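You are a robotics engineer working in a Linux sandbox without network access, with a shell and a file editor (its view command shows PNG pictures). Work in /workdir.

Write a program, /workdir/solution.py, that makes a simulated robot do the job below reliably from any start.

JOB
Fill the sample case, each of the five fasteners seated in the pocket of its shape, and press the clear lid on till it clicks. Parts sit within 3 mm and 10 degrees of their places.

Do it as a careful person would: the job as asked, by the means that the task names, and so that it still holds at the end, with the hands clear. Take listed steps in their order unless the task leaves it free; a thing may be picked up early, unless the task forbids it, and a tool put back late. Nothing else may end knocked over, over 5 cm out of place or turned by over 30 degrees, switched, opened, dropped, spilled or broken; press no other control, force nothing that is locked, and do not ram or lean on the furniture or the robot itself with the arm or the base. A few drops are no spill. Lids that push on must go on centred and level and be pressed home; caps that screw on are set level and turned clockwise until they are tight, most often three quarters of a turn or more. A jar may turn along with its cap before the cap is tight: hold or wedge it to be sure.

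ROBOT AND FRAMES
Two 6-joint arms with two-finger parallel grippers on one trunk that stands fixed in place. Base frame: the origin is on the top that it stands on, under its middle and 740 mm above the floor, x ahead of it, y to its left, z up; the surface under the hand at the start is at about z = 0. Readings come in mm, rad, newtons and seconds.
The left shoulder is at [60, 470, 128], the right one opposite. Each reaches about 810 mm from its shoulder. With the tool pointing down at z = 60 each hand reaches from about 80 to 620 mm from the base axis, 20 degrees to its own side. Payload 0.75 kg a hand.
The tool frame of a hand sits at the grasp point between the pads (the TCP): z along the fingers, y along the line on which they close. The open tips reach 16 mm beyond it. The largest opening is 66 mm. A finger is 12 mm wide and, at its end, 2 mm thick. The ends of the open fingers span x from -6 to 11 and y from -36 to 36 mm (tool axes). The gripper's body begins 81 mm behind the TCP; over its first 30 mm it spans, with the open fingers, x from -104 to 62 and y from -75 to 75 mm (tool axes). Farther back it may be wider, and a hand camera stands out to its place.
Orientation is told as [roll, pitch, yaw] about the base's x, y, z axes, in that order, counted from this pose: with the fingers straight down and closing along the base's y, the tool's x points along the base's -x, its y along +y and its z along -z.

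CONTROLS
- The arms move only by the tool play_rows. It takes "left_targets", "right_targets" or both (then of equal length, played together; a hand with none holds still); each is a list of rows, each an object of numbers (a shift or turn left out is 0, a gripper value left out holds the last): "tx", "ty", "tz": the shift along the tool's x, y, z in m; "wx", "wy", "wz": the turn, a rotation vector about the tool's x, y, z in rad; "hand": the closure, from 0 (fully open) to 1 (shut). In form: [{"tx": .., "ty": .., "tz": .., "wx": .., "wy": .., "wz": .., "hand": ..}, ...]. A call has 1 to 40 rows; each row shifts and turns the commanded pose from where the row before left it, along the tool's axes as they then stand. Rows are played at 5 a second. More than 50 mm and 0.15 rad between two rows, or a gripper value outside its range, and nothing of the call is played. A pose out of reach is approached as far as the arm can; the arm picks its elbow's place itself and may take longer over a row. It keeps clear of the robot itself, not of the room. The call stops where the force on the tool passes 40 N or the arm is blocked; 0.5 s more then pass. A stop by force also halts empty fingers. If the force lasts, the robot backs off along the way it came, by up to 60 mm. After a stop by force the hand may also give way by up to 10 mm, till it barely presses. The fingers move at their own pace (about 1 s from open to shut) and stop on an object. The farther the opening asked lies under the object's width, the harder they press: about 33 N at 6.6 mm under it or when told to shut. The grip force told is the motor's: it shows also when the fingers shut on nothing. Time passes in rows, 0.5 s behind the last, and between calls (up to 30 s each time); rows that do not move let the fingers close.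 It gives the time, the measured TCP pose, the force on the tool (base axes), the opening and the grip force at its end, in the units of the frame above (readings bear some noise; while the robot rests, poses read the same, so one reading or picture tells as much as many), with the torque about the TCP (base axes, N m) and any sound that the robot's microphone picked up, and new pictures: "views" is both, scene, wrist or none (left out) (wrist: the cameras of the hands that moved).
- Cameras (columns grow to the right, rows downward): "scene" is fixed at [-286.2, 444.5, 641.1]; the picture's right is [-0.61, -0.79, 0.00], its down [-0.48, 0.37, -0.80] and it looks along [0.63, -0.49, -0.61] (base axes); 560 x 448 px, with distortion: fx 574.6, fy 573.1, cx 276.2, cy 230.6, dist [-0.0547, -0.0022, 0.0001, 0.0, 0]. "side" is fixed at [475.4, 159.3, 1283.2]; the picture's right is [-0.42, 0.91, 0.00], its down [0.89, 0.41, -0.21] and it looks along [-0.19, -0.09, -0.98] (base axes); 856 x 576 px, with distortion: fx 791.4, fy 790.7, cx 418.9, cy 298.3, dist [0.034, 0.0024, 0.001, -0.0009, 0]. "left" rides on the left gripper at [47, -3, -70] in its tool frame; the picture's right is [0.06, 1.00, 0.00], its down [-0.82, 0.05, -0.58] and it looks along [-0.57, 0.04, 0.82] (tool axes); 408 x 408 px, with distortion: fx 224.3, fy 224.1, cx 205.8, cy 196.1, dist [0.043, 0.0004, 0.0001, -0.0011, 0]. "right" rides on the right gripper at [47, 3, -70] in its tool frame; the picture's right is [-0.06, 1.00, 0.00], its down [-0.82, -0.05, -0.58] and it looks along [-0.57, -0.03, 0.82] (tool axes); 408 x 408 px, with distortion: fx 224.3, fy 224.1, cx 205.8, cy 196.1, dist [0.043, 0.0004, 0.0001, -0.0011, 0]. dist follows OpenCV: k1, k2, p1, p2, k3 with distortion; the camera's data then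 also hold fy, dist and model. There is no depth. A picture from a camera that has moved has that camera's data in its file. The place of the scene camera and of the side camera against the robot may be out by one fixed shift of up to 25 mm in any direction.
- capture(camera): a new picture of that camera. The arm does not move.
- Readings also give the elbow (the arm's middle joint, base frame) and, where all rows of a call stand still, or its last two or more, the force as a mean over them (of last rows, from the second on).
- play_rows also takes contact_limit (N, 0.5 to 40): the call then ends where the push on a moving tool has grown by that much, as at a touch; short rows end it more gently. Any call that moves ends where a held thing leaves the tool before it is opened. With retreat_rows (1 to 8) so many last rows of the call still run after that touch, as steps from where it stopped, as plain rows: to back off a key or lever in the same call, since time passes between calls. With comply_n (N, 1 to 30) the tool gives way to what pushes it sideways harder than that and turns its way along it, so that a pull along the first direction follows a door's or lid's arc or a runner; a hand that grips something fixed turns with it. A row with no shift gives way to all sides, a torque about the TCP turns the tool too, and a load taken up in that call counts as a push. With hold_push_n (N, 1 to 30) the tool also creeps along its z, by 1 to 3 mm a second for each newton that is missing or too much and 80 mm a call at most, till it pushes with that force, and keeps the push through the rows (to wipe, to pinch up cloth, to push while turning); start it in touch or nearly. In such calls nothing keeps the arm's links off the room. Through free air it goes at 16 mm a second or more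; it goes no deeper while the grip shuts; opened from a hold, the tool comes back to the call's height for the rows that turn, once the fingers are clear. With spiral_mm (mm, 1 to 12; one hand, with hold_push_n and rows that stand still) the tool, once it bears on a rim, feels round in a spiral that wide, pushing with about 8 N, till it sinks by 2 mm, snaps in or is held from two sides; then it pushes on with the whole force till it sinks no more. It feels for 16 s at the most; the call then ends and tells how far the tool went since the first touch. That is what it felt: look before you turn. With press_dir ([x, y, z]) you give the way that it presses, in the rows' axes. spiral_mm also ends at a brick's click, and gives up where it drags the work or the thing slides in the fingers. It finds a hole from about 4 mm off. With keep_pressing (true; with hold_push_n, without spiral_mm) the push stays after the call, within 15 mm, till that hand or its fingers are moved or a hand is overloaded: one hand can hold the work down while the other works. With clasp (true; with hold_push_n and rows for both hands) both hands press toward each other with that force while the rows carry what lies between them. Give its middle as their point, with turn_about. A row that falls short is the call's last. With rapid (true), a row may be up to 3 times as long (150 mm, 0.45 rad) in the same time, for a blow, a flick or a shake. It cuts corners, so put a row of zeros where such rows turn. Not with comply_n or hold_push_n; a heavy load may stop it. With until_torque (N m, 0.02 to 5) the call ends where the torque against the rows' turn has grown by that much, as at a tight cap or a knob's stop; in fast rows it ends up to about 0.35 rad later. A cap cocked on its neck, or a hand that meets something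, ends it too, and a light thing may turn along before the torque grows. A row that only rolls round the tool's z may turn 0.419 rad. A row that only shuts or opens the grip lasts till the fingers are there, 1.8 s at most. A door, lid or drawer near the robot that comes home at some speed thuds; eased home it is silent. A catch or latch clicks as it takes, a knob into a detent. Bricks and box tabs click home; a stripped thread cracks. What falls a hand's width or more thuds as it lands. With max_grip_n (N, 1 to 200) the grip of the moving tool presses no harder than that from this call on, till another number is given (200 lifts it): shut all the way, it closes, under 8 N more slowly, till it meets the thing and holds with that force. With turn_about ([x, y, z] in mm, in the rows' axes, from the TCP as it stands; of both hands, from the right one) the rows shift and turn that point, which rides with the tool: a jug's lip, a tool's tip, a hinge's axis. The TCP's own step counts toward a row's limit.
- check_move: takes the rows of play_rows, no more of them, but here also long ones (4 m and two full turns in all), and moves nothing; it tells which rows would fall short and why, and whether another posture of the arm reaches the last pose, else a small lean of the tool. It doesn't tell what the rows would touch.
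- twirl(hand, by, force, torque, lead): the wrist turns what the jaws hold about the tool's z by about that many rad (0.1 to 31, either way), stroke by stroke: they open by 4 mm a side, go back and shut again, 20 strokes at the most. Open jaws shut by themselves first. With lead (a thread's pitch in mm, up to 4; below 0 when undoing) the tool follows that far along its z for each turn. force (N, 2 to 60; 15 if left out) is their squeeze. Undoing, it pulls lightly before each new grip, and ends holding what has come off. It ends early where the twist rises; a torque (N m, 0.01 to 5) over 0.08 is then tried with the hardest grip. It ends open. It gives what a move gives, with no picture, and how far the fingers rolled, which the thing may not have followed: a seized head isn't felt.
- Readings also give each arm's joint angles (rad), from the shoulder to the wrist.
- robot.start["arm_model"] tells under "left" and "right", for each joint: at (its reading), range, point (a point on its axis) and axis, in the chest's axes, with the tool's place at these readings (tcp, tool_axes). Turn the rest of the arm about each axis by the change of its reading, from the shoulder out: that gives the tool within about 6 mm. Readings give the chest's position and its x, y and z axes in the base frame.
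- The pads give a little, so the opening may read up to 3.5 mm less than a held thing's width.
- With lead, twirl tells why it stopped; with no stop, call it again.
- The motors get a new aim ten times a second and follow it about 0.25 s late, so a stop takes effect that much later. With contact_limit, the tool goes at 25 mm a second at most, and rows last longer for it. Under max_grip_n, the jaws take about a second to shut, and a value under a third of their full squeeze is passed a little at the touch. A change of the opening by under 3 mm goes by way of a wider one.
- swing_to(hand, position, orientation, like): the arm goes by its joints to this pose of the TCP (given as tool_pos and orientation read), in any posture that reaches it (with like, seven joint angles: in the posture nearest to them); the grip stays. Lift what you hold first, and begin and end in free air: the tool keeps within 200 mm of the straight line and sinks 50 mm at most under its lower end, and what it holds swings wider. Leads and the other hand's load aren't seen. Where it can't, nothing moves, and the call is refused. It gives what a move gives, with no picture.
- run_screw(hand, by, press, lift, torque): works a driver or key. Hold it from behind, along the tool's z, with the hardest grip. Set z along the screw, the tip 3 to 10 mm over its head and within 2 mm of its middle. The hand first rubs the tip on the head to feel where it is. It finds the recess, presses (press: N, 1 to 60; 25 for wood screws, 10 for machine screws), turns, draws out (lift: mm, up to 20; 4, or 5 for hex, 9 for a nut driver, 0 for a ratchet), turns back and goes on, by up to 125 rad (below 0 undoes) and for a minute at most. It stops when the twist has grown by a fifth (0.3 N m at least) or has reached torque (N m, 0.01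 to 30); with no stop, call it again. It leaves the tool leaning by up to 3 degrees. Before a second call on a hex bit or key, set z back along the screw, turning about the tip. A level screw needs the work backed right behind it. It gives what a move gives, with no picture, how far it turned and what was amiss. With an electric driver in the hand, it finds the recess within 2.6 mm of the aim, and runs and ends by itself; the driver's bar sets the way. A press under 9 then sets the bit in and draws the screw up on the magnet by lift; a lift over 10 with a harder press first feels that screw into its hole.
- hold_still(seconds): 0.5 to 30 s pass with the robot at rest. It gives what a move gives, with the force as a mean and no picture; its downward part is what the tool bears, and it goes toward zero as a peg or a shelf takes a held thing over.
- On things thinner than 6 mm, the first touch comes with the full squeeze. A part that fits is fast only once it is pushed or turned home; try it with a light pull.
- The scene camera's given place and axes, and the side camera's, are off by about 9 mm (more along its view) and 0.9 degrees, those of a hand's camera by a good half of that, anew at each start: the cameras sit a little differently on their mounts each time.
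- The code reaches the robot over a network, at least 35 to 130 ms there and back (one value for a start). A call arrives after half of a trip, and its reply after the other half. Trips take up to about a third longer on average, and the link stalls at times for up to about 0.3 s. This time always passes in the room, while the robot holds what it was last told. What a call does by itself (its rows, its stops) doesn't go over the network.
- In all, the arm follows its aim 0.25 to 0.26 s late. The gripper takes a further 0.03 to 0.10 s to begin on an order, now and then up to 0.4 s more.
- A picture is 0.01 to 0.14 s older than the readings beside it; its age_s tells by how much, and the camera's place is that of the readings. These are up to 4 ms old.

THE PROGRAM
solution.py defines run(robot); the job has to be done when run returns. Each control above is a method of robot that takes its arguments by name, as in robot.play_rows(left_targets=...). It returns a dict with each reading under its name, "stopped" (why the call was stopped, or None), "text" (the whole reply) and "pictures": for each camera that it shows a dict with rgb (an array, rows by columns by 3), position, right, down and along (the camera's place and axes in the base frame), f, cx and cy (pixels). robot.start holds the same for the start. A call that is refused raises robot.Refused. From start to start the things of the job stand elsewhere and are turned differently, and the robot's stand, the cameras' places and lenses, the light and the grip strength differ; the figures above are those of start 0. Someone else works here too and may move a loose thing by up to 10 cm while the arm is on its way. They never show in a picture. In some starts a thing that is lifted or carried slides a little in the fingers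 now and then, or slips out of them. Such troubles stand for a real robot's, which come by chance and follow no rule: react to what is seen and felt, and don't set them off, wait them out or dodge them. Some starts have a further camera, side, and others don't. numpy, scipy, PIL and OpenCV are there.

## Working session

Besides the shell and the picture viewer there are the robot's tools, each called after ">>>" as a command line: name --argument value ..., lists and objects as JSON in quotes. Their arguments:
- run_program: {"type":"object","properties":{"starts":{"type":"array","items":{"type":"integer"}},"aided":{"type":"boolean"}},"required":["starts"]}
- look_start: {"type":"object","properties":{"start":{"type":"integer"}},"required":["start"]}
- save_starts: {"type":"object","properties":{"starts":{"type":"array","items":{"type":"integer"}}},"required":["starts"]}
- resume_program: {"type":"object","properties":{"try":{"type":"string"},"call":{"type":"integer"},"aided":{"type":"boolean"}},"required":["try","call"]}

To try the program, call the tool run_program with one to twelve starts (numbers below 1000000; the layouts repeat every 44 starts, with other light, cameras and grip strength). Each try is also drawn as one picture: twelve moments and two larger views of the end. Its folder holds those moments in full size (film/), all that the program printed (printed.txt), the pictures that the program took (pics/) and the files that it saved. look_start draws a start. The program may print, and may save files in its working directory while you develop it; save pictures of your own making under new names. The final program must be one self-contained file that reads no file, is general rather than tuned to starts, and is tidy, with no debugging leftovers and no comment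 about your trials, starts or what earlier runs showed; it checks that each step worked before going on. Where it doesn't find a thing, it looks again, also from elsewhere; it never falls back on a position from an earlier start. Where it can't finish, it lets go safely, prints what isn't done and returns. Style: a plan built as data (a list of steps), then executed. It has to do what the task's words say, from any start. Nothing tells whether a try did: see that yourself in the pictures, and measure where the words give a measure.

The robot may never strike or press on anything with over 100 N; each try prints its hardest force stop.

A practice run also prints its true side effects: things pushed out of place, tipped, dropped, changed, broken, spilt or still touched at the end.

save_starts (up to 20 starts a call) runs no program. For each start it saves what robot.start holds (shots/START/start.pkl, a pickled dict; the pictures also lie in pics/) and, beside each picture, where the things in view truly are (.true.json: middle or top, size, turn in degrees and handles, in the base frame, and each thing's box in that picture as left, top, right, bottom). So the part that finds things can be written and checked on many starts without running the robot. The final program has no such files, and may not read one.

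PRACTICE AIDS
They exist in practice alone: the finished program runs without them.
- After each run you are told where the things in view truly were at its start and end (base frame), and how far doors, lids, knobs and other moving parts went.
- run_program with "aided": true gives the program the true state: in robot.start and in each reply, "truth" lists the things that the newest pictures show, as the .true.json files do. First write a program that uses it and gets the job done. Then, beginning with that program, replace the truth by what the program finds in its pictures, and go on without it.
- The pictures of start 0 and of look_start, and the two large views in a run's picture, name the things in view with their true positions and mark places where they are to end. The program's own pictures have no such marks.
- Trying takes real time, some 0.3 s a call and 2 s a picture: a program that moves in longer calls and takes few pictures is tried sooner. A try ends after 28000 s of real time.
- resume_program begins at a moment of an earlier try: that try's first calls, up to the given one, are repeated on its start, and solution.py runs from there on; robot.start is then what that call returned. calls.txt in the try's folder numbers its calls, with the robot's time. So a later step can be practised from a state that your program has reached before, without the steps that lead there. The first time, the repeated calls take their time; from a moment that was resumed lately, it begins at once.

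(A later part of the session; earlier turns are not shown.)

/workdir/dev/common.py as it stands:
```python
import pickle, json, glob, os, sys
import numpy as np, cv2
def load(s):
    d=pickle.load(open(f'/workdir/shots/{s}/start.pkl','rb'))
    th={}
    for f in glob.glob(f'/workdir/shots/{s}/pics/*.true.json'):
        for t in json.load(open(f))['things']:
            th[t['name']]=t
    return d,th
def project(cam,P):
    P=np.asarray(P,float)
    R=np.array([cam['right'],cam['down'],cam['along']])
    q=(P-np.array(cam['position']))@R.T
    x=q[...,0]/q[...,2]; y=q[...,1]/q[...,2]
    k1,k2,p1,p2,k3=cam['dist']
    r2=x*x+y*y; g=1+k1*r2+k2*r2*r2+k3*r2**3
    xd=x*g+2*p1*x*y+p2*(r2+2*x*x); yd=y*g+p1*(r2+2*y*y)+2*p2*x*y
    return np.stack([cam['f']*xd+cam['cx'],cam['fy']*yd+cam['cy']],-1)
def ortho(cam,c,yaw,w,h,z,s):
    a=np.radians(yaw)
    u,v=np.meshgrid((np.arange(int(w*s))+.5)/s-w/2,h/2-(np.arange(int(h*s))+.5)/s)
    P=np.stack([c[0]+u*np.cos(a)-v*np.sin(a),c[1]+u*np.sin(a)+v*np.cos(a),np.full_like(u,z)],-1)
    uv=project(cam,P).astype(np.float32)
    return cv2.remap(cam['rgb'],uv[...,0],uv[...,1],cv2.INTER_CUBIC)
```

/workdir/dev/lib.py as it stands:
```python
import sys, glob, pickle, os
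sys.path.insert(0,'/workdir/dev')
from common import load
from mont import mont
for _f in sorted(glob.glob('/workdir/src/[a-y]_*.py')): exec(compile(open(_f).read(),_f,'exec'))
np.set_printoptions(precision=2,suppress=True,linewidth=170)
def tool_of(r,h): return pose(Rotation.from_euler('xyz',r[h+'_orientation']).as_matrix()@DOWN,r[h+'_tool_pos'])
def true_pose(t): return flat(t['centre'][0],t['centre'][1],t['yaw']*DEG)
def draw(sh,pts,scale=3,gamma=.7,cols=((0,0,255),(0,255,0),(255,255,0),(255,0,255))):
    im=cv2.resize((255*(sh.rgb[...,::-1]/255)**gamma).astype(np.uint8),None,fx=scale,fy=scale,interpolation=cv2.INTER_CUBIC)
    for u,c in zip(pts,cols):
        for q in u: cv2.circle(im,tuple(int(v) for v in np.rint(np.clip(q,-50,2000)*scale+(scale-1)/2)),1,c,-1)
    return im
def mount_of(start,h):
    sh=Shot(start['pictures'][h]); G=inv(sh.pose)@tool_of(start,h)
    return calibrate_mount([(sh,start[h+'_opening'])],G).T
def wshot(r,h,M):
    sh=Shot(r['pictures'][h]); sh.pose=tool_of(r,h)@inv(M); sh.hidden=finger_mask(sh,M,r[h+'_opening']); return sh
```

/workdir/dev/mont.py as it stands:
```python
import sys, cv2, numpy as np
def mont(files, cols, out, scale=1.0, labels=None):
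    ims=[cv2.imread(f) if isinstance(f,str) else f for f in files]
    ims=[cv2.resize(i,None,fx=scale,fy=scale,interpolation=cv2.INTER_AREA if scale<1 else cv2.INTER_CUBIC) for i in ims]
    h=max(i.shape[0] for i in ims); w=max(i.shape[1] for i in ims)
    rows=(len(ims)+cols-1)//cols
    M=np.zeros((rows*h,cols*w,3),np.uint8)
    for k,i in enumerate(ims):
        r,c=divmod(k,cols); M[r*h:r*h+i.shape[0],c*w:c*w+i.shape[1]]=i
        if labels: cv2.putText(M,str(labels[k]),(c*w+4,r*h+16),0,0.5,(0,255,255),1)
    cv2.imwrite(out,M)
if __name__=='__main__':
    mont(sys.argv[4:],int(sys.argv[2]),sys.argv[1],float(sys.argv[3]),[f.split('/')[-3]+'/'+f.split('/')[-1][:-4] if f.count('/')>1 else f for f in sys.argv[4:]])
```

View /workdir/view/walls.png

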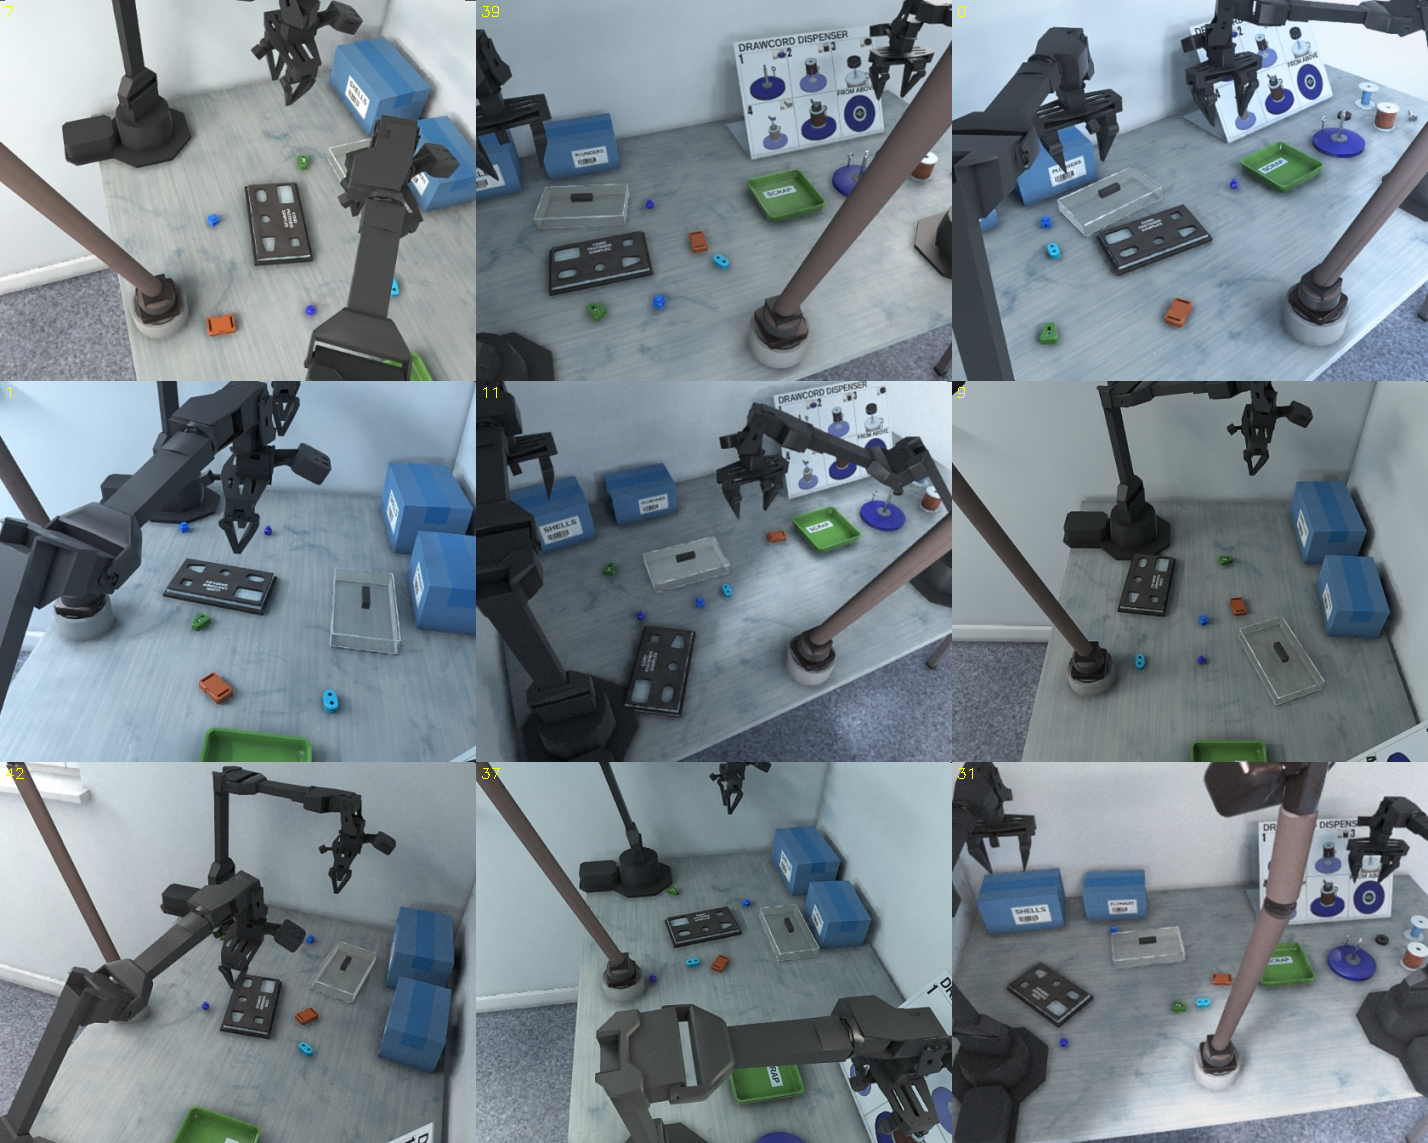

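```bash
cd /workdir && python - <<'E'
import sys; sys.path.insert(0,'dev')
from lib import *
import json
rows=[]
for s in range(44):
    d,th=load(s)
    c={}
    for f in glob.glob(f'/workdir/shots/{s}/pics/*.true.json'):
        for t in json.load(open(f))['things']:
            if 'carton' in t['name'] or 'tray' in t['name']: c[(t['name'][:5],tuple(t['size']))]=(t['centre'][0],t['centre'][1],t['yaw'])
    print(s,'side' in d['pictures'],[ (k[0],k[1][2],v) for k,v in sorted(c.items())])
print(json.load(open(f)).keys())
E
```

```text
0 True [('scrap', 25.0, (335.0, -280.0, -90.0)), ('stock', 100.0, (655.0, 150.0, -93.0)), ('stock', 120.0, (645.0, 420.0, -88.0))]
1 True [('scrap', 25.0, (335.0, -280.0, -90.0)), ('stock', 100.0, (655.0, 150.0, -93.0)), ('stock', 120.0, (645.0, 420.0, -88.0))]
2 True [('scrap', 25.0, (335.0, -280.0, -90.0)), ('stock', 100.0, (655.0, 150.0, -93.0))]
3 True [('scrap', 25.0, (285.0, -280.0, -90.0)), ('stock', 100.0, (605.0, 150.0, -93.0)), ('stock', 120.0, (595.0, 420.0, -88.0))]
4 True [('scrap', 25.0, (335.0, -280.0, -90.0)), ('stock', 100.0, (655.0, 150.0, -93.0)), ('stock', 120.0, (645.0, 420.0, -88.0))]
5 True [('scrap', 25.0, (335.0, -280.0, -90.0)), ('stock', 100.0, (655.0, 150.0, -93.0)), ('stock', 120.0, (645.0, 420.0, -88.0))]
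6 True [('scrap', 25.0, (335.0, -280.0, -90.0))]
7 True [('scrap', 25.0, (335.0, -280.0, -90.0)), ('stock', 100.0, (655.0, 150.0, -93.0))]
8 True [('scrap', 25.0, (285.0, -280.0, -90.0)), ('stock', 100.0, (605.0, 150.0, -93.0)), ('stock', 120.0, (595.0, 420.0, -88.0))]
9 True [('scrap', 25.0, (285.0, -230.0, -90.0)), ('stock', 100.0, (605.0, 200.0, -93.0)), ('stock', 120.0, (595.0, 470.0, -88.0))]
10 True [('scrap', 25.0, (335.0, -280.0, -90.0)), ('stock', 100.0, (655.0, 150.0, -93.0))]
11 True [('scrap', 25.0, (335.0, -280.0, -90.0)), ('stock', 100.0, (655.0, 150.0, -93.0)), ('stock', 120.0, (645.0, 420.0, -88.0))]
12 True [('scrap', 25.0, (335.0, -280.0, -90.0)), ('stock', 100.0, (655.0, 150.0, -93.0)), ('stock', 120.0, (645.0, 420.0, -88.0))]
13 True [('scrap', 25.0, (335.0, -280.0, -90.0)), ('stock', 100.0, (655.0, 150.0, -93.0))]
14 True [('scrap', 25.0, (335.0, -280.0, -90.0)), ('stock', 100.0, (655.0, 150.0, -93.0)), ('stock', 120.0, (645.0, 420.0, -88.0))]
15 True [('scrap', 25.0, (335.0, -280.0, -90.0)), ('stock', 100.0, (655.0, 150.0, -93.0)), ('stock', 120.0, (645.0, 420.0, -88.0))]
16 True [('scrap', 25.0, (285.0, -280.0, -90.0)), ('stock', 120.0, (595.0, 420.0, -88.0))]
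17 True [('scrap', 25.0, (335.0, -280.0, -90.0)), ('stock', 120.0, (645.0, 420.0, -88.0))]
18 True [('scrap', 25.0, (285.0, -180.0, -90.0)), ('stock', 100.0, (605.0, 250.0, -93.0))]
19 True [('scrap', 25.0, (335.0, -280.0, -90.0)), ('stock', 100.0, (655.0, 150.0, -93.0)), ('stock', 120.0, (645.0, 420.0, -88.0))]
20 True [('scrap', 25.0, (285.0, -180.0, -90.0)), ('stock', 100.0, (605.0, 250.0, -93.0)), ('stock', 120.0, (595.0, 520.0, -88.0))]
21 True [('scrap', 25.0, (335.0, -280.0, -90.0)), ('stock', 100.0, (655.0, 150.0, -93.0)), ('stock', 120.0, (645.0, 420.0, -88.0))]
22 True [('scrap', 25.0, (335.0, -280.0, -90.0)), ('stock', 100.0, (655.0, 150.0, -93.0))]
23 True [('scrap', 25.0, (335.0, -230.0, -90.0)), ('stock', 120.0, (645.0, 470.0, -88.0))]
24 True [('scrap', 25.0, (335.0, -230.0, -90.0)), ('stock', 100.0, (655.0, 200.0, -93.0))]
25 True [('scrap', 25.0, (235.0, -230.0, -90.0)), ('stock', 100.0, (555.0, 200.0, -93.0)), ('stock', 120.0, (545.0, 470.0, -88.0))]
26 True [('scrap', 25.0, (285.0, -280.0, -90.0))]
27 True [('scrap', 25.0, (335.0, -280.0, -90.0)), ('stock', 100.0, (655.0, 150.0, -93.0))]
28 True [('scrap', 25.0, (335.0, -280.0, -90.0)), ('stock', 100.0, (655.0, 150.0, -93.0)), ('stock', 120.0, (645.0, 420.0, -88.0))]
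29 True [('scrap', 25.0, (335.0, -280.0, -90.0)), ('stock', 100.0, (655.0, 150.0, -93.0))]
30 True [('scrap', 25.0, (335.0, -280.0, -90.0))]
31 True [('scrap', 25.0, (285.0, -230.0, -90.0)), ('stock', 100.0, (605.0, 200.0, -93.0)), ('stock', 120.0, (595.0, 470.0, -88.0))]
32 True [('scrap', 25.0, (335.0, -280.0, -90.0)), ('stock', 100.0, (655.0, 150.0, -93.0)), ('stock', 120.0, (645.0, 420.0, -88.0))]
33 True [('scrap', 25.0, (335.0, -280.0, -90.0)), ('stock', 120.0, (645.0, 420.0, -88.0))]
34 True [('scrap', 25.0, (335.0, -280.0, -90.0)), ('stock', 100.0, (655.0, 150.0, -93.0)), ('stock', 120.0, (645.0, 420.0, -88.0))]
35 True [('scrap', 25.0, (335.0, -280.0, -90.0)), ('stock', 100.0, (655.0, 150.0, -93.0)), ('stock', 120.0, (645.0, 420.0, -88.0))]
36 True [('scrap', 25.0, (335.0, -280.0, -90.0)), ('stock', 100.0, (655.0, 150.0, -93.0)), ('stock', 120.0, (645.0, 420.0, -88.0))]
37 True [('scrap', 25.0, (285.0, -280.0, -90.0)), ('stock', 120.0, (595.0, 420.0, -88.0))]
38 True [('scrap', 25.0, (285.0, -230.0, -90.0)), ('stock', 100.0, (605.0, 200.0, -93.0)), ('stock', 120.0, (595.0, 470.0, -88.0))]
39 True [('scrap', 25.0, (335.0, -180.0, -90.0)), ('stock', 100.0, (655.0, 250.0, -93.0)), ('stock', 120.0, (645.0, 520.0, -88.0))]
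40 True [('scrap', 25.0, (335.0, -180.0, -90.0)), ('stock', 100.0, (655.0, 250.0, -93.0)), ('stock', 120.0, (645.0, 520.0, -88.0))]
41 True [('scrap', 25.0, (335.0, -280.0, -90.0)), ('stock', 100.0, (655.0, 150.0, -93.0))]
42 True [('scrap', 25.0, (335.0, -280.0, -90.0)), ('stock', 100.0, (655.0, 150.0, -93.0)), ('stock', 120.0, (645.0, 420.0, -88.0))]
43 True [('scrap', 25.0, (335.0, -280.0, -90.0)), ('stock', 100.0, (655.0, 150.0, -93.0)), ('stock', 120.0, (645.0, 420.0, -88.0))]
dict_keys(['time_s', 'things'])
```

```bash
cd /workdir && cat src/b_shot.py src/c_fingers.py src/d_case.py
```

```text
# ---------------------------------------------------------------- pictures

class Shot:
    """One picture with its lens, the pose of its camera and the pixels that the fingers hide."""

    def __init__(self, picture):
        self.rgb = np.asarray(picture["rgb"], np.float32)
        self.grey = self.rgb.mean(2)
        self.size = np.array(self.grey.shape[::-1])
        self.focal = np.array([picture["f"], picture.get("fy", picture["f"])], float)
        self.centre = np.array([picture["cx"], picture["cy"]], float)
        self.dist = np.array(picture.get("dist", np.zeros(5)), float)
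        axes = np.array([picture["right"], picture["down"], picture["along"]], float).T
        self.pose = pose(Rotation.from_matrix(axes).as_matrix(), picture["position"])
        self.hidden = np.zeros(self.grey.shape, bool)

    def project(self, points):
        """Pixels of points in the camera's frame."""
        xy = np.clip(points[..., :2] / np.maximum(points[..., 2:], 1e-3), -2.0, 2.0)
        x, y = xy[..., 0], xy[..., 1]
        k1, k2, p1, p2, k3 = self.dist
        r2 = np.minimum(x * x + y * y, 2.5)
        gain = 1 + r2 * (k1 + r2 * (k2 + r2 * k3))
        bent = np.stack([x * gain + 2 * p1 * x * y + p2 * (r2 + 2 * x * x),
                         y * gain + p1 * (r2 + 2 * y * y) + 2 * p2 * x * y], -1)
        return bent * self.focal + self.centre

    def rays(self, pixels):
        """Directions in the camera's frame, with a depth of one."""
        bent = (np.asarray(pixels, float).reshape(-1, 1, 2) - self.centre) / self.focal
        return at_height(cv2.undistortPoints(bent, np.eye(3), self.dist)[:, 0], 1.0)

    def on_plane(self, pixels, z):
        """Where the rays of pixels meet the level z of the base frame."""
        rays = self.rays(pixels) @ self.pose[:3, :3].T
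        eye = self.pose[:3, 3]
        return eye + rays * ((z - eye[2]) / np.minimum(rays[:, 2:], -0.05))

    def shows(self, pixels, margin=1.0):
        inside = ((pixels >= margin) & (pixels <= self.size - 1 - margin)).all(-1)
        index = np.clip(np.rint(pixels), 0, self.size - 1).astype(int)
        return inside & ~self.hidden[index[..., 1], index[..., 0]]

    def top_view(self, image, frame, half, step):
        """The image redrawn on the plane z = 0 of a frame (rows along its y), and where that is known."""
        x, y = np.meshgrid(*(np.arange(-h, h + step / 2, step) for h in half))
        pixels = self.project(apply(inv(self.pose) @ frame, at_height(np.stack([x, y], -1), 0.0)))
        return sample(image, pixels), self.shows(pixels)


def sample(image, pixels):
    if pixels.size == 0:
        return np.zeros(pixels.shape[:-1] + image.shape[2:], np.float32)
    pixels = pixels.astype(np.float32)
    return cv2.remap(image, pixels[..., 0], pixels[..., 1], cv2.INTER_LINEAR, borderMode=cv2.BORDER_REPLICATE)


def profiles(image, pixels, normals, steps):
    """The image across an edge at each pixel, smoothed along the edge."""
    across = pixels[:, None] + steps[None, :, None] * normals[:, None]
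    side = (normals[:, ::-1] * (1, -1))[:, None]
    return sum(sample(image, across + k * side) for k in (-1, 0, 1)) / 3


def peaks(score, steps, reach):
    """Place and height of each row's peak; of two peaks the one nearer the middle is favoured."""
    top = np.zeros(score.shape, bool)
    top[:, 1:-1] = (score[:, 1:-1] >= score[:, :-2]) & (score[:, 1:-1] > score[:, 2:])
    top &= np.abs(steps) <= reach
    best = np.where(top, score * (1 - 0.5 * (steps / reach) ** 2), -np.inf).argmax(1).clip(1, len(steps) - 2)
    rows = np.arange(len(score))
    a, b, c = score[rows, best - 1], score[rows, best], score[rows, best + 1]
    nudge = 0.5 * (a - c) / np.minimum(a - 2 * b + c, -1e-6)
    return steps[best] + np.clip(nudge, -1, 1) * (steps[1] - steps[0]), np.where(top[rows, best], b, 0.0)


def find_steps(image, pixels, normals, reach, least):
    """Offsets along the normals at which the image rises most, and whether it rises enough."""
    steps = np.arange(-reach - 2, reach + 2.01, 0.25)
    slope = 4 * ndimage.gaussian_filter1d(profiles(image, pixels, normals, steps), 2.5, axis=1, order=1)
    offset, height = peaks(slope, steps, reach)
    return offset, height > least


def image_normals(shot, T, points, directions, outward):
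    """Pixels of edge points, and the edges' normals in the picture, on the side of the outward vectors."""
    pixels = shot.project(apply(T, points))
    along = unit(shot.project(apply(T, points + 0.1 * directions)) - pixels)
    normals = along[:, ::-1] * (1, -1)
    side = ((shot.project(apply(T, points + 0.1 * outward)) - pixels) * normals).sum(1)
    return pixels, normals * np.where(side < 0, -1, 1)[:, None]


class Fit:
    """A fitted pose, with its covariance (in its own frame) and how many edge points bear it out."""

    def __init__(self, T, cov, good, sought):
        self.T, self.cov, self.good = T, cov, good
        self.share = good / max(sought, 1)


def fit_pose(views, guess, cov, reaches, start=None, noise=1.0):
    """Fits a model's pose to edges, against a guess with a covariance.

    A view is (shot, the guess's parent frame as seen from the camera, match), where
    match(shot, T, reach) gives model points, their edges' normals, the pixels found and which were found.
    """
    T = guess if start is None else start
    prior = np.linalg.inv(cov)
    info, good, sought = prior, 0, 0
    for reach in reaches:
        found = [(shot, frame, *match(shot, frame @ T, reach)) for shot, frame, match in views]
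        sought = sum(len(item[5]) for item in found)
        scale = max(0.35 * reach, 0.5)
        for _ in range(3):
            rows, errors = [], []
            for shot, frame, points, normals, pixels, ok in found:
                points, normals, seen_from = points[ok], normals[ok], frame @ T
                here = shot.project(apply(seen_from, points))
                slopes = np.stack([((shot.project(apply(seen_from, points + 0.01 * axis)) - here) * normals).sum(1)
                                   for axis in np.eye(3)], 1) / 0.01
                rows.append(np.c_[slopes, np.cross(points, slopes)])
                errors.append(((pixels[ok] - here) * normals).sum(1))
            rows, errors = np.concatenate(rows), np.concatenate(errors)
            weights = 1 / (1 + (errors / scale) ** 2) ** 2 / (noise * max(1.0, scale)) ** 2
            info = prior + rows.T @ (rows * weights[:, None])
            T = T @ from_vector(np.linalg.solve(info, rows.T @ (weights * errors) - prior @ to_vector(inv(guess) @ T)))
            good = int((np.abs(errors) < 0.8).sum())
    return Fit(T, np.linalg.inv(info), good, sought)


# ---------------------------------------------------------------- the fingers as their camera sees them

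TIP_Z = 16.0
PAD_X = 3.8
# The outline of a finger: where each edge starts (y from the pad), its way, its outer side and its length.
FINGER_EDGES = (((-1.1, -0.1, TIP_Z), (1.0, 0.0, 0.0), (0.0, -1.0, 0.0), 9.5),
                ((-1.1, -0.1, TIP_Z), (-0.367, 0.103, -1.0), (-0.3, -1.0, 0.0), 48.0),
                ((8.7, 2.2, TIP_Z), (0.202, 0.429, -1.0), (1.0, 0.0, 0.4), 34.0))


def finger_edges(opening):
    points, directions, outward = [], [], []
    for side in (-1, 1):
        mirror = np.array([1, side, 1])
        for start, way, out, length in FINGER_EDGES:
            steps = np.arange(1.5, length - 1, 1.2)[:, None]
            points.append((np.add(start, (0, opening / 2, 0)) + steps * way) * mirror)
            directions.append(np.tile(unit(mirror * way), (len(steps), 1)))
            outward.append(np.tile(mirror * out, (len(steps), 1)))
    return [np.concatenate(v) for v in (points, directions, outward)]


def finger_mask(shot, tool, opening, margin=3):
    """The pixels that the fingers hide; tool is the tool's pose in the camera's frame."""
    mask = np.zeros(shot.grey.shape, np.uint8)
    _, (inner, inner_way, _, _), (outer, outer_way, _, _) = FINGER_EDGES
    steps = np.linspace(0, 62, 12)[:, None]
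    border = np.r_[(outer + steps * outer_way)[::-1], [(8.8, -0.1, TIP_Z)], inner + steps * inner_way]
    for side in (-1, 1):
        pixels = shot.project(apply(tool, (border + (0, opening / 2, 0)) * (1, side, 1)))
        far = shot.centre[0] + side * 2000
        pixels = np.r_[pixels, [(pixels[-1, 0], 2000), (far, 2000), (far, pixels[0, 1])]]
        cv2.fillPoly(mask, [np.rint(pixels).astype(np.int32)], 1)
    return cv2.dilate(mask, cv2.getStructuringElement(cv2.MORPH_ELLIPSE, (2 * margin + 1,) * 2)) > 0


def calibrate_mount(looks, given):
    """The tool's pose in the camera's frame, from pictures of the fingers: (shot, opening) pairs."""
    shifts = np.stack(np.meshgrid(*[np.arange(-20, 20.1, 1.5)] * 3), -1).reshape(-1, 3)
    score, views = 0, []
    for shot, opening in looks:
        points, directions, outward = finger_edges(opening)
        near = np.flatnonzero(points[:, 2] > -10)[::2]
        _, normals = image_normals(shot, given, points[near], directions[near], outward[near])
        pixels = shot.project(apply(given, points[near] + shifts[:, None]))
        light = np.log(cv2.GaussianBlur(shot.grey, (0, 0), 1.5) + 10)
        score = score + np.minimum(sample(light, pixels + 2.5 * normals) - sample(light, pixels - 2.5 * normals), 0.5).mean(1)

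        def match(shot, T, reach, edges=(points, directions, outward)):
            pixels, normals = image_normals(shot, T, *edges)
            seen = shot.shows(pixels, reach + 2)
            offset, ok = find_steps(shot.grey, pixels[seen], normals[seen], reach, 4.0)
            return edges[0][seen], normals[seen], pixels[seen] + offset[:, None] * normals[seen], ok

        views.append((shot, np.eye(4), match))
    cov = spread((3.5, 3.5, 6.5), 0.4, inv(given))
    return fit_pose(views, given, cov, (8, 6, 4, 3, 2), given @ shift(*shifts[score.argmax()]), noise=0.6)


# ---------------------------------------------------------------- the sample case (origin: middle of its underside)

PLATE_TOP, BAND_TOP, POCKET_FLOOR, CASE_TOP = 9.7, 17.2, 17.0, 21.0
PLATE = oblong(99.4, 58.2, 2.0)
BLOCK = oblong(92.8, 51.85, 2.0)
POCKETS = {
    "buckle": ((-62.0, 26.0), oblong(25.5, 16.45, 3.6)),
    "cube": ((62.0, 26.0), oblong(9.95, 9.95, 2.1)),
    "two-hole": ((-62.0, -26.0), stadium(18.4, 10.45)),
    "ball": ((0.0, -26.0), disc(10.1)),
    "wheel": ((62.0, -26.0), wedge(17.5, 15.15, 6.95, 3.4, 2.0)),
}
PRINT_MIDDLE, PRINT_HALF = (3.0, 26.0), (27.0, 16.0)


def case_edges(eye, pockets, rim=True):
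    """The case's edges that show from the eye: points, directions, and vectors to their brighter side."""
    edges = []

    def add(xy, along, z, bright, keep):
        edges.append([v[keep] for v in (at_height(xy, z), at_height(along, 0.0), np.broadcast_to(bright, (len(xy), 3)))])

    def sighted(xy, z, level):
        return eye[:2] + (xy - eye[:2]) * (level - eye[2]) / (z - eye[2])

    for name in pockets:
        outline = POCKETS[name][1] + POCKETS[name][0]
        xy, along = along_outline(outline, 2.0)
        inward = at_height(along[:, ::-1] * (-1, 1), 0.0)
        wall_shows = ((eye[:2] - xy) * inward[:, :2]).sum(1) > 0
        add(xy, along, POCKET_FLOOR, inward, wall_shows & (outside(outline, sighted(xy, POCKET_FLOOR, CASE_TOP)) < -0.3))
        add(xy, along, CASE_TOP, inward, ~wall_shows & (outside(outline, sighted(xy, CASE_TOP, POCKET_FLOOR)) < -0.3))
    if rim:
        xy, along = along_outline(BLOCK, 4.0, 5.0)
        out = at_height(along[:, ::-1] * (1, -1), 0.0)
        facing = ((eye[:2] - xy) * out[:, :2]).sum(1) / (eye[2] - BAND_TOP)
        add(xy, along, CASE_TOP, out, (facing < 0) & (outside(PLATE, sighted(xy, CASE_TOP, PLATE_TOP)) > 1.0))
        add(xy, along, BAND_TOP, (0, 0, -1), facing > 0.3)
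        add(xy, along, PLATE_TOP, (0, 0, 1), facing > 0.3)
        xy, along = along_outline(PLATE, 4.0, 5.0)
        out = at_height(along[:, ::-1] * (1, -1), 0.0)
        facing = ((eye[:2] - xy) * out[:, :2]).sum(1) > 0
        add(xy, along, PLATE_TOP, out, ~facing & (outside(BLOCK, sighted(xy, PLATE_TOP, CASE_TOP)) > 1.0))
    return [np.concatenate(v) for v in zip(*edges)] if edges else [np.zeros((0, 3))] * 3


def case_matcher(pockets, rim=True, covered=None):
    """Matches the case's edges; covered marks pixels where other things are in the way."""

    def match(shot, T, reach):
        points, directions, bright = case_edges(inv(T)[:3, 3], pockets, rim)
        pixels, normals = image_normals(shot, T, points, directions, bright)
        seen = shot.shows(pixels + reach * normals, 2) & shot.shows(pixels - reach * normals, 2)
        if covered is not None:
            index = np.clip(np.rint(pixels), 0, shot.size - 1).astype(int)
            seen &= ~covered[index[:, 1], index[:, 0]]
        points, pixels, normals = points[seen], pixels[seen], normals[seen]
        offset, ok = find_steps(shot.grey, pixels, normals, reach, 4.0)
        return points, normals, pixels + offset[:, None] * normals, ok

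    return match


def brightness(shot, around):
    """From -1 for things as dark as the case to +1 for the table around a pose and for the fasteners."""
    value = shot.rgb.max(2)
    view, known = shot.top_view(value, around, (170, 130), 8.0)
    level = np.percentile(view[known], 80) if known.sum() > 20 else np.median(value)
    return np.tanh((np.log(value + 1) - np.log(0.62 * level + 1)) / 0.15).astype(np.float32)


def search_case(shot, around, half, yaws, step=2.0):
    """The pose on the table near a given one that looks most like the case, and its score up to 1."""
    x, y = np.meshgrid(np.arange(-112, 112.1, step), np.arange(-72, 72.1, step))
    xy = np.stack([x, y], -1)
    pattern = np.where(outside(BLOCK, xy) < 0, -1.0, np.where(outside(PLATE, xy) > 3, 1.0, 0.0))
    pattern[(np.abs(xy - PRINT_MIDDLE) < PRINT_HALF).all(-1)] = 0
    for middle, outline in POCKETS.values():
        pattern[outside(outline + middle, xy) < 0] = 3.0
    pattern = pattern.astype(np.float32)
    image, best = brightness(shot, around), (-np.inf, None)
    half = np.ceil(np.divide(half, step)) * step
    for yaw in yaws:
        frame = around @ turn(z=yaw)
        view, known = shot.top_view(image, frame @ shift(z=CASE_TOP - 1), half + (112, 72), step)
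        score = cv2.matchTemplate(view * known, pattern, cv2.TM_CCORR) / np.abs(pattern).sum()
        row, column = np.unravel_index(score.argmax(), score.shape)
        if score.max() > best[0]:
            best = score.max(), frame @ shift(column * step - half[0], row * step - half[1])
    return best[1], best[0]


def fit_case(shot, guess, cov, pockets, covered=None):
    """Fits the case's pose in the camera's frame: on all edges, from the guess and as led by the pockets alone."""
    camera, starts = np.eye(4), [guess]
    if len(pockets) > 1:
        starts.append(fit_pose([(shot, camera, case_matcher(pockets, False, covered))], guess, cov, (8, 6, 4)).T)
    views = [(shot, camera, case_matcher(pockets, True, covered))]
    return max((fit_pose(views, guess, cov, (5, 3, 2), start) for start in starts), key=lambda fit: fit.good)
```

```bash
cd /workdir && cat src/e_parts.py src/f_lid.py dev/t20.py dev/mk.sh
```

```text
# ---------------------------------------------------------------- the fasteners (origin: middle of the underside)

def inset(outline, by):
    along = unit(np.roll(outline, -1, 0) - outline)
    after = along[:, ::-1] * (-1, 1)
    before = np.roll(after, 1, 0)
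    return outline + by * (before + after) / (1 + (before * after).sum(1, keepdims=True))


def prism(outline, low, high, under, over):
    """The corners of an outline drawn up from low to high, with a chamfer under and over it."""
    layers = ((low, under), (low + under, 0.0), (high - over, 0.0), (high, over))
    return np.concatenate([at_height(inset(outline, by), z) for z, by in layers])


def globe(radius, middle, low, high):
    heights = middle + radius * np.sin(np.linspace(*np.arcsin((np.array([low, high]) - middle) / radius), 12))
    return np.concatenate([at_height(disc(np.sqrt(radius ** 2 - (z - middle) ** 2), 36), z) for z in heights])


class Part:
    """A fastener: its hue, its convex pieces, and the angle by which it repeats."""

    def __init__(self, colour, pieces, period, notch=0.0):
        self.colour, self.pieces, self.period, self.notch = np.array(colour, float), pieces, period, notch
        self.corners = np.concatenate(pieces)
        self.size = np.ptp(self.corners, axis=0)


PARTS = {
    "buckle": Part((45, 78, 150), [prism(oblong(24.9, 15.92, 3.0), 0, 13.0, 1.3, 0.7)], np.pi, 8.5),
    "cube": Part((215, 110, 40), [prism(oblong(9.48, 9.48, 1.6), 0, 16.9, 1.4, 1.0),
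                                  prism(oblong(5.2, 5.2, 1.5), 16.0, 21.3, 0.0, 0.4)], np.pi / 2),
    "two-hole": Part((205, 165, 40), [prism(stadium(17.9, 9.95), 0, 14.0, 1.6, 1.0)], np.pi),
    "ball": Part((185, 40, 38), [globe(9.48, 9.0, 0.0, 17.3), prism(disc(4.7), 16.0, 21.5, 0.0, 0.4)], 0.0),
    "wheel": Part((48, 120, 55), [prism(wedge(16.7, 14.35, 6.3, 3.1, 1.65), 0, 14.3, 1.4, 0.1)], 2 * np.pi),
}


def balanced(shot, around):
    """The picture with the table near a pose as neutral grey of brightness one."""
    view, known = shot.top_view(shot.rgb, around, (200, 200), 10.0)
    table = view[known] if known.sum() > 40 else shot.rgb[~shot.hidden]
    table = table[table.min(1) >= np.percentile(table.min(1), 60)]
    return shot.rgb / np.maximum(np.median(table, axis=0), 1.0).astype(np.float32)


def tint(image, colour):
    """How much of a colour each pixel of a balanced picture holds; grey, light or dark, holds none."""
    return image @ unit(colour - colour.mean()).astype(np.float32)


def silhouette(part, shot, T, spacing=1.5):
    """Points on a part's outline as the camera sees it, with their pixels and the outward normals there."""
    hulls = []
    for piece in part.pieces:
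        pixels = shot.project(apply(T, piece))
        index = cv2.convexHull(pixels.astype(np.float32), returnPoints=False)[:, 0]
        hulls.append((piece[index], pixels[index]))
    found = []
    for corners, pixels in hulls:
        sides = np.roll(pixels, -1, 0) - pixels
        ends = np.r_[0, np.cumsum(np.linalg.norm(sides, axis=1))]
        places = np.arange(0, ends[-1], spacing)
        side = np.searchsorted(ends, places, "right") - 1
        share = ((places - ends[side]) / np.diff(ends)[side])[:, None]
        points = corners[side] + share * (np.roll(corners, -1, 0) - corners)[side]
        seen = shot.project(apply(T, points))
        keep = np.abs(points[:, 0]) >= part.notch * (np.abs(points[:, 1]) > 10)
        for _, other in hulls:
            if other is not pixels:
                keep &= outside(other, seen) > 1.0
        found.append((points[keep], seen[keep], (unit(sides)[side, ::-1] * (1, -1))[keep]))
    return [np.concatenate(v) for v in zip(*found)]


def part_matcher(part, image):
    colour = -100 * tint(image, part.colour)

    def match(shot, T, reach):
        points, pixels, normals = silhouette(part, shot, T)
        seen = shot.shows(pixels, 2) & shot.shows(pixels + 2 * normals, 2)
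        points, pixels, normals = points[seen], pixels[seen], normals[seen]
        offset, ok = find_steps(colour, pixels, normals, reach, 2.5)
        found = pixels + offset[:, None] * normals
        return points, normals, found, ok & shot.shows(found)

    return match


# ---------------------------------------------------------------- the lid (origin: middle of its lower rim)

LID = oblong(96.8, 55.4, 2.0)
LID_TOP, HANDLE_TOP, RIM = 35.2, 50.7, 2.5
HANDLE = Part((60, 60, 60), [prism(oblong(23.8, 6.83, 1.3), LID_TOP, HANDLE_TOP, 0.3, 1.9)], np.pi)
RIM_LEVELS = (4.9, 33.2)


def find_lines(image, pixels, normals, widths, reach, least):
    """Offsets along the normals of bright lines of about these widths, and whether they stand out enough."""
    steps = np.arange(-reach - 1, reach + 1.01, 0.25)
    apart = normals * np.maximum(0.5 * widths + 1.2, 2.0)[:, None]
    near = normals * (0.22 * widths)[:, None]
    line = (profiles(image, pixels + near, normals, steps) + profiles(image, pixels - near, normals, steps)) / 2
    beside = np.maximum(profiles(image, pixels + apart, normals, steps), profiles(image, pixels - apart, normals, steps))
    offset, height = peaks(ndimage.gaussian_filter1d(line - beside, 2.0, axis=1), steps, reach)
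    return offset, height > least


def lid_matcher(shot, covered=None):
    light = 100 * np.log(shot.grey + 10)

    def match(shot, T, reach):
        points, pixels, normals = silhouette(HANDLE, shot, T)
        offset, ok = find_steps(shot.grey, pixels, normals, reach, 4.0)
        found = [(points, normals, pixels, offset, ok)]
        xy, along = along_outline(LID, 4.0, 5.0)
        out = at_height(along[:, ::-1] * (1, -1), 0.0)
        lines = [(at_height(xy, z), *image_normals(shot, T, at_height(xy, z), at_height(along, 0.0), out)) for z in RIM_LEVELS]
        gap = np.abs(((lines[0][1] - lines[1][1]) * lines[1][2]).sum(1))
        for points, pixels, normals in lines:
            widths = 1.2 * RIM * shot.focal[0] / np.maximum(apply(T, points)[:, 2], 30.0)
            offset, ok = find_lines(light, pixels, normals, widths, reach, 3.0)
            found.append([v[gap > widths + 3] for v in (points, normals, pixels, offset, ok)])
        points, normals, pixels, offset, ok = (np.concatenate(v) for v in zip(*found))
        seen = shot.shows(pixels + 4 * normals, 2) & shot.shows(pixels - 4 * normals, 2)
        return points[seen], normals[seen], (pixels + offset[:, None] * normals)[seen], ok[seen]

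    return match


from lib import *
NAMES={'sample case':'case','two-hole stopper':'two-hole','ball stopper':'ball','wheel stopper':'wheel','strap buckle':'buckle','cube stopper':'cube','case lid':'lid'}
def joints(C,r,h): return C.inverse(tool_of(r,h))
def process(run,verbose=True):
    L=pickle.load(open(f'/workdir/runs/{run}/log.pkl','rb')); st=L[0][1]; h='left'
    M=mount_of(st,h); W=World({k:Chain(st,k) for k in HANDS},list(NAMES.values())); C=W.chains[h]
    for t in st['truth']:
        if t['name'] in NAMES: W.put(NAMES[t['name']],true_pose(t),(1,1))
    V=[]
    cs=[l for l in L if l[0].startswith('sample case')]; cs.sort(key=lambda l:-l[1]['left_tool_pos'][2])
    for tag,r,c in cs+cs:
        q=joints(C,r,h); sh=wshot(r,h,M); sh.pose=W.true_tool(h,q)@inv(M)
        ex=W.expect('case',h,q,M)
        G,sc=search_case(sh,W.poses['case'],(20,20),np.arange(-6,6.1,2)*DEG)
        st_=ex[0] if V else inv(sh.pose)@G
        f=fit_case(sh,st_,ex[1],list(POCKETS)); d=to_vector(inv(ex[0])@f.T)
        if verbose: print(tag,'%.2f %.2f'%(sc,f.share),f.good,d[:3],d[3:]/DEG)
        if f.share>.8: W.learn(ex,f); V.append(1)
    print(W.errors[h][:6]/DEG,W.errors[h][6:9],W.errors[h][12:15],np.sqrt(np.diag(W.cov))[:6]/DEG)
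    return L,M,W
if __name__=='__main__':
    L,M,W=process('006_start39'); h='left'; C=W.chains[h]; ims=[]; Vs=[]
    for tag,r,c in L:
        n=NAMES.get(tag.split('|')[0])
        if n not in PARTS: continue
        t=[t for t in r['truth'] if NAMES.get(t['name'])==n]
        if t and np.linalg.norm(true_pose(t[0])[:2,3]-W.poses[n][:2,3])>2.5: print('moved'); W.put(n,true_pose(t[0]),(1,1))
        q=joints(C,r,h); sh=wshot(r,h,M); sh.pose=W.true_tool(h,q)@inv(M)
        ex=W.expect(n,h,q,M); m=part_matcher(PARTS[n],balanced(sh,W.poses[n]))
        f=fit_pose([(sh,np.eye(4),m)],ex[0],ex[1]+spread((.5,.5,0),(0,0,.5)),(8,5,3,2)); d=to_vector(inv(ex[0])@f.T)
        print(tag,'%.2f'%f.share,f.good,d[:3],d[3:]/DEG)
        Vs.append(dict(n=n,tag=tag,sh=sh,T=f.T,W=W.poses[n],q=q))
    pickle.dump((M,W.errors,Vs),open('/workdir/dev/partviews.pkl','wb'))
#!/bin/bash
# experiment build: library + explib + given file
cat /workdir/src/[a-y]_*.py /workdir/dev/explib.py /workdir/dev/$1 > /workdir/solution.py
```

```bash
cd /workdir && python - <<'E'
import pickle,numpy as np
np.set_printoptions(precision=1,suppress=True,linewidth=160)
o=pickle.load(open(f'runs/010_start39/out.pkl','rb'))
for tag in [(220,'w_ramp'),(220,'w_dith'),(380,'w_ramp'),(380,'shoulder'),(220,'shoulder')]:
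    print(tag)
    b=None
    for x in o:
        if x[0]==tag:
            b=x[1] if b is None else b
            print('  cmd',(x[1]-b)*1000,' err',(x[2]-x[1])*1000,' jr-err',(x[3]-x[1])*1000)
E
```

```text
(220, 'w_ramp')
  cmd [0. 0. 0. 0. 0. 0.]  err [ -2.5   1.3   1.9 -10.   -4.2   0.5]  jr-err [-2.1  0.8  1.4 -9.5 -5.  -0. ]
  cmd [ 0.   0.   0.  -9.3 -7.4 10.6]  err [ -2.    0.9   1.2 -14.6  -1.8   1.1]  jr-err [ -2.1   0.8   1.4 -14.2  -0.6   0.4]
  cmd [ 0.   0.   0.  -3.6 -5.4 -2.5]  err [ -5.3   1.3   0.4 -10.1  -4.8 -10.3]  jr-err [ -5.1   2.8   1.4 -10.   -4.6 -11.5]
  cmd [0.  0.  0.  0.4 1.9 5.5]  err [ -8.7   1.7  -0.3  -7.4  -5.6 -14.3]  jr-err [ -9.1   2.8  -0.6  -6.9  -4.9 -14.5]
  cmd [ 0.   0.   0.  -8.9 -4.5  5.7]  err [ -7.8   1.1   0.3 -12.   -7.7 -10. ]  jr-err [ -7.1   2.8  -0.6 -12.7  -7.5  -7.7]
  cmd [  0.    0.    0.   -0.1 -10.9   2.3]  err [ -2.    1.9   0.3 -12.4  -6.7  -0.2]  jr-err [ -2.1   2.8  -0.6 -13.4  -6.1   1.7]
  cmd [ 0.   0.   0.  -5.7  0.2  3.6]  err [ -6.3   7.1  -0.5 -12.2  -6.7  -5.6]  jr-err [ -7.1   5.8  -0.6 -12.9  -7.2  -5.6]
  cmd [  0.    0.    0.   -9.9 -12.6  -2.8]  err [ -3.6   5.1  -0.7 -13.4  -2.7  -1.2]  jr-err [ -4.1   5.8  -0.6 -13.6  -2.4  -0.2]
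(220, 'w_dith')
  cmd [0. 0. 0. 0. 0. 0.]  err [ -4.9   5.6  -1.9 -12.4   1.    1.7]  jr-err [ -5.1   5.8  -2.6 -12.2  -0.    2.8]
  cmd [ 0.   0.   0.  10.  -9.3  4.2]  err [  1.6   6.1  -1.6 -11.9  -0.3   8.9]  jr-err [ -0.1   5.8  -0.6 -12.2   0.3   6.7]
  cmd [ 0.   0.   0.  13.2 -7.9 10.3]  err [ 0.   4.7 -1.9 -9.7 -1.3  4. ]  jr-err [ -0.1   3.8  -2.6 -10.4   0.8   4.5]
  cmd [ 0.   0.   0.   7.  -0.3  9.5]  err [-5.5  5.3 -2.8 -7.  -3.8 -2.4]  jr-err [-5.1  3.8 -2.6 -9.2 -4.7 -1.7]
  cmd [0.  0.  0.  2.6 5.1 7.4]  err [-0.8  6.1 -2.7 -8.1 -4.4  2.6]  jr-err [-2.1  5.8 -2.6 -7.8 -5.2  3.4]
  cmd [ 0.   0.   0.  -1.2  0.6  7.5]  err [ -3.1   5.2  -1.9 -11.   -3.4   2.9]  jr-err [ -4.1   5.8  -2.6 -10.9  -2.6   3.3]
  cmd [ 0.   0.   0.   1.  -5.   1.6]  err [-7.5  6.6 -2.7 -6.2 -6.1 -7.3]  jr-err [-9.1  5.8 -2.6 -6.1 -6.1 -7.7]
  cmd [ 0.   0.   0.  -2.6  1.1  8.5]  err [-7.4  6.2 -2.4 -8.2 -6.4 -6.9]  jr-err [-7.1  5.8 -2.6 -8.5 -6.2 -5.7]
(380, 'w_ramp')
  cmd [0. 0. 0. 0. 0. 0.]  err [ -1.6   5.7  -4.5 -12.6   3.1  -1.4]  jr-err [ -2.1   6.3  -3.9 -13.    2.2  -3.1]
  cmd [ 0.   0.   0.  -5.8  1.6  1.5]  err [ -2.9   6.4  -4.3 -13.5  -3.2  -5.8]  jr-err [ -2.1   6.3  -3.9 -14.3  -3.4  -4.6]
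  cmd [ 0.   0.   0.  -5.2 12.  -3.6]  err [ -2.2   4.6  -3.  -10.8  -6.7  -1.2]  jr-err [ -2.1   6.3  -3.9 -10.8  -6.8   0.5]
  cmd [  0.    0.    0.   -1.1   6.7 -11.1]  err [-1.7  6.3 -4.6 -8.6 -5.4 -2.5]  jr-err [-2.1  6.3 -3.9 -6.9 -4.5 -2. ]
  cmd [  0.    0.    0.  -13.3   5.6  -1.8]  err [-1.4  5.2 -2.8 -7.9 -6.7 -1.2]  jr-err [-2.1  6.3 -3.9 -8.8 -5.4 -1.3]
  cmd [ 0.   0.   0.  -5.7 14.7 -1.6]  err [ -2.8   5.9  -4.  -11.4  -4.8  -2.5]  jr-err [ -2.1   6.3  -3.9 -12.3  -3.5  -3.5]
  cmd [  0.    0.    0.  -10.3   5.6  -5.8]  err [ -3.    6.2  -3.7 -11.4  -5.5  -2.7]  jr-err [ -4.1   6.3  -3.9 -12.7  -5.4  -0.3]
  cmd [ 0.   0.   0.  -8.4  6.8 -4.5]  err [-3.6  6.4 -2.9 -7.5 -7.9 -4.7]  jr-err [-4.1  6.3 -1.9 -7.6 -8.6 -3.6]
(380, 'shoulder')
  cmd [0. 0. 0. 0. 0. 0.]  err [ -1.9   0.6  -1.5 -10.4  -0.6   3.6]  jr-err [ -2.1  -1.   -0.9 -10.   -0.1   2.8]
  cmd [0.  5.3 0.  0.  0.  0. ]  err [ -1.8  -3.1  -2.2 -10.5  -1.4   3.7]  jr-err [ -2.1  -4.3  -0.9 -10.   -2.1   2.8]
  cmd [ 0.  10.5  0.   0.   0.   0. ]  err [ -1.1  -1.1  -0.7 -11.1  -2.2   4.7]  jr-err [ -2.1  -0.5  -0.9 -10.   -2.1   2.8]
  cmd [ 0.  15.8  0.   0.   0.   0. ]  err [-1.5 -1.4 -1.3 -9.8 -1.5  3.7]  jr-err [ -2.1  -0.8  -0.9 -10.   -2.1   3.8]
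  cmd [ 0.  21.1  0.   0.   0.   0. ]  err [ -1.   -5.5  -1.5 -10.7  -4.3   4.7]  jr-err [ -2.1  -4.1  -0.9 -10.   -4.1   3.8]
  cmd [ 0.  26.3  0.   0.   0.   0. ]  err [ -1.6  -3.5  -1.5 -10.5  -4.1   3.9]  jr-err [ -2.1  -2.3  -0.9 -10.   -4.1   3.8]
  cmd [ 0.  31.6  0.   0.   0.   0. ]  err [ -1.2  -5.4  -1.8 -10.5  -4.9   4.3]  jr-err [ -2.1  -5.6  -0.9 -10.   -5.1   3.8]
  cmd [ 0.  36.8  0.   0.   0.   0. ]  err [ -0.6  -4.6  -1.1 -10.2  -4.    4.8]  jr-err [ -0.1  -3.9  -0.9 -10.   -4.1   3.8]
(220, 'shoulder')
  cmd [0. 0. 0. 0. 0. 0.]  err [-2.9 -0.9 -1.1 -9.6 -6.5 -1.8]  jr-err [-4.1 -1.3 -0.6 -9.  -8.3 -0.9]
  cmd [0.  9.1 0.  0.  0.  0. ]  err [-3.  -5.   0.  -9.8 -5.8 -1.7]  jr-err [-4.1 -5.4 -0.6 -9.  -6.3 -0.9]
  cmd [ 0.  18.2  0.   0.   0.   0. ]  err [ -3.2  -4.9   0.2 -10.1  -6.3  -1.9]  jr-err [ -4.1  -5.5  -0.6 -11.   -4.3  -0.9]
  cmd [ 0.  27.3  0.   0.   0.   0. ]  err [-3.9 -3.1 -0.3 -8.9 -7.4 -3.1]  jr-err [ -4.1  -2.6  -0.6 -11.   -8.3  -0.9]
  cmd [ 0.  36.4  0.   0.   0.   0. ]  err [ -2.3  -3.5   0.4 -10.6  -8.2  -0.8]  jr-err [ -4.1  -2.7  -0.6 -11.   -8.3  -0.9]
  cmd [ 0.  45.5  0.   0.   0.   0. ]  err [-4.7 -6.4 -0.2 -9.4 -6.6 -3.8]  jr-err [ -4.1  -6.7  -0.6 -11.   -6.3  -0.9]
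  cmd [ 0.  54.5  0.   0.   0.   0. ]  err [-3.6 -2.9  0.6 -8.  -7.5 -5.5]  jr-err [-4.1 -1.8 -0.6 -7.  -6.3 -4.9]
  cmd [ 0.  63.6  0.   0.   0.   0. ]  err [-3.5 -2.4 -0.6 -8.5 -5.6 -1.4]  jr-err [-4.1 -1.9 -0.6 -7.  -6.3 -0.9]
```

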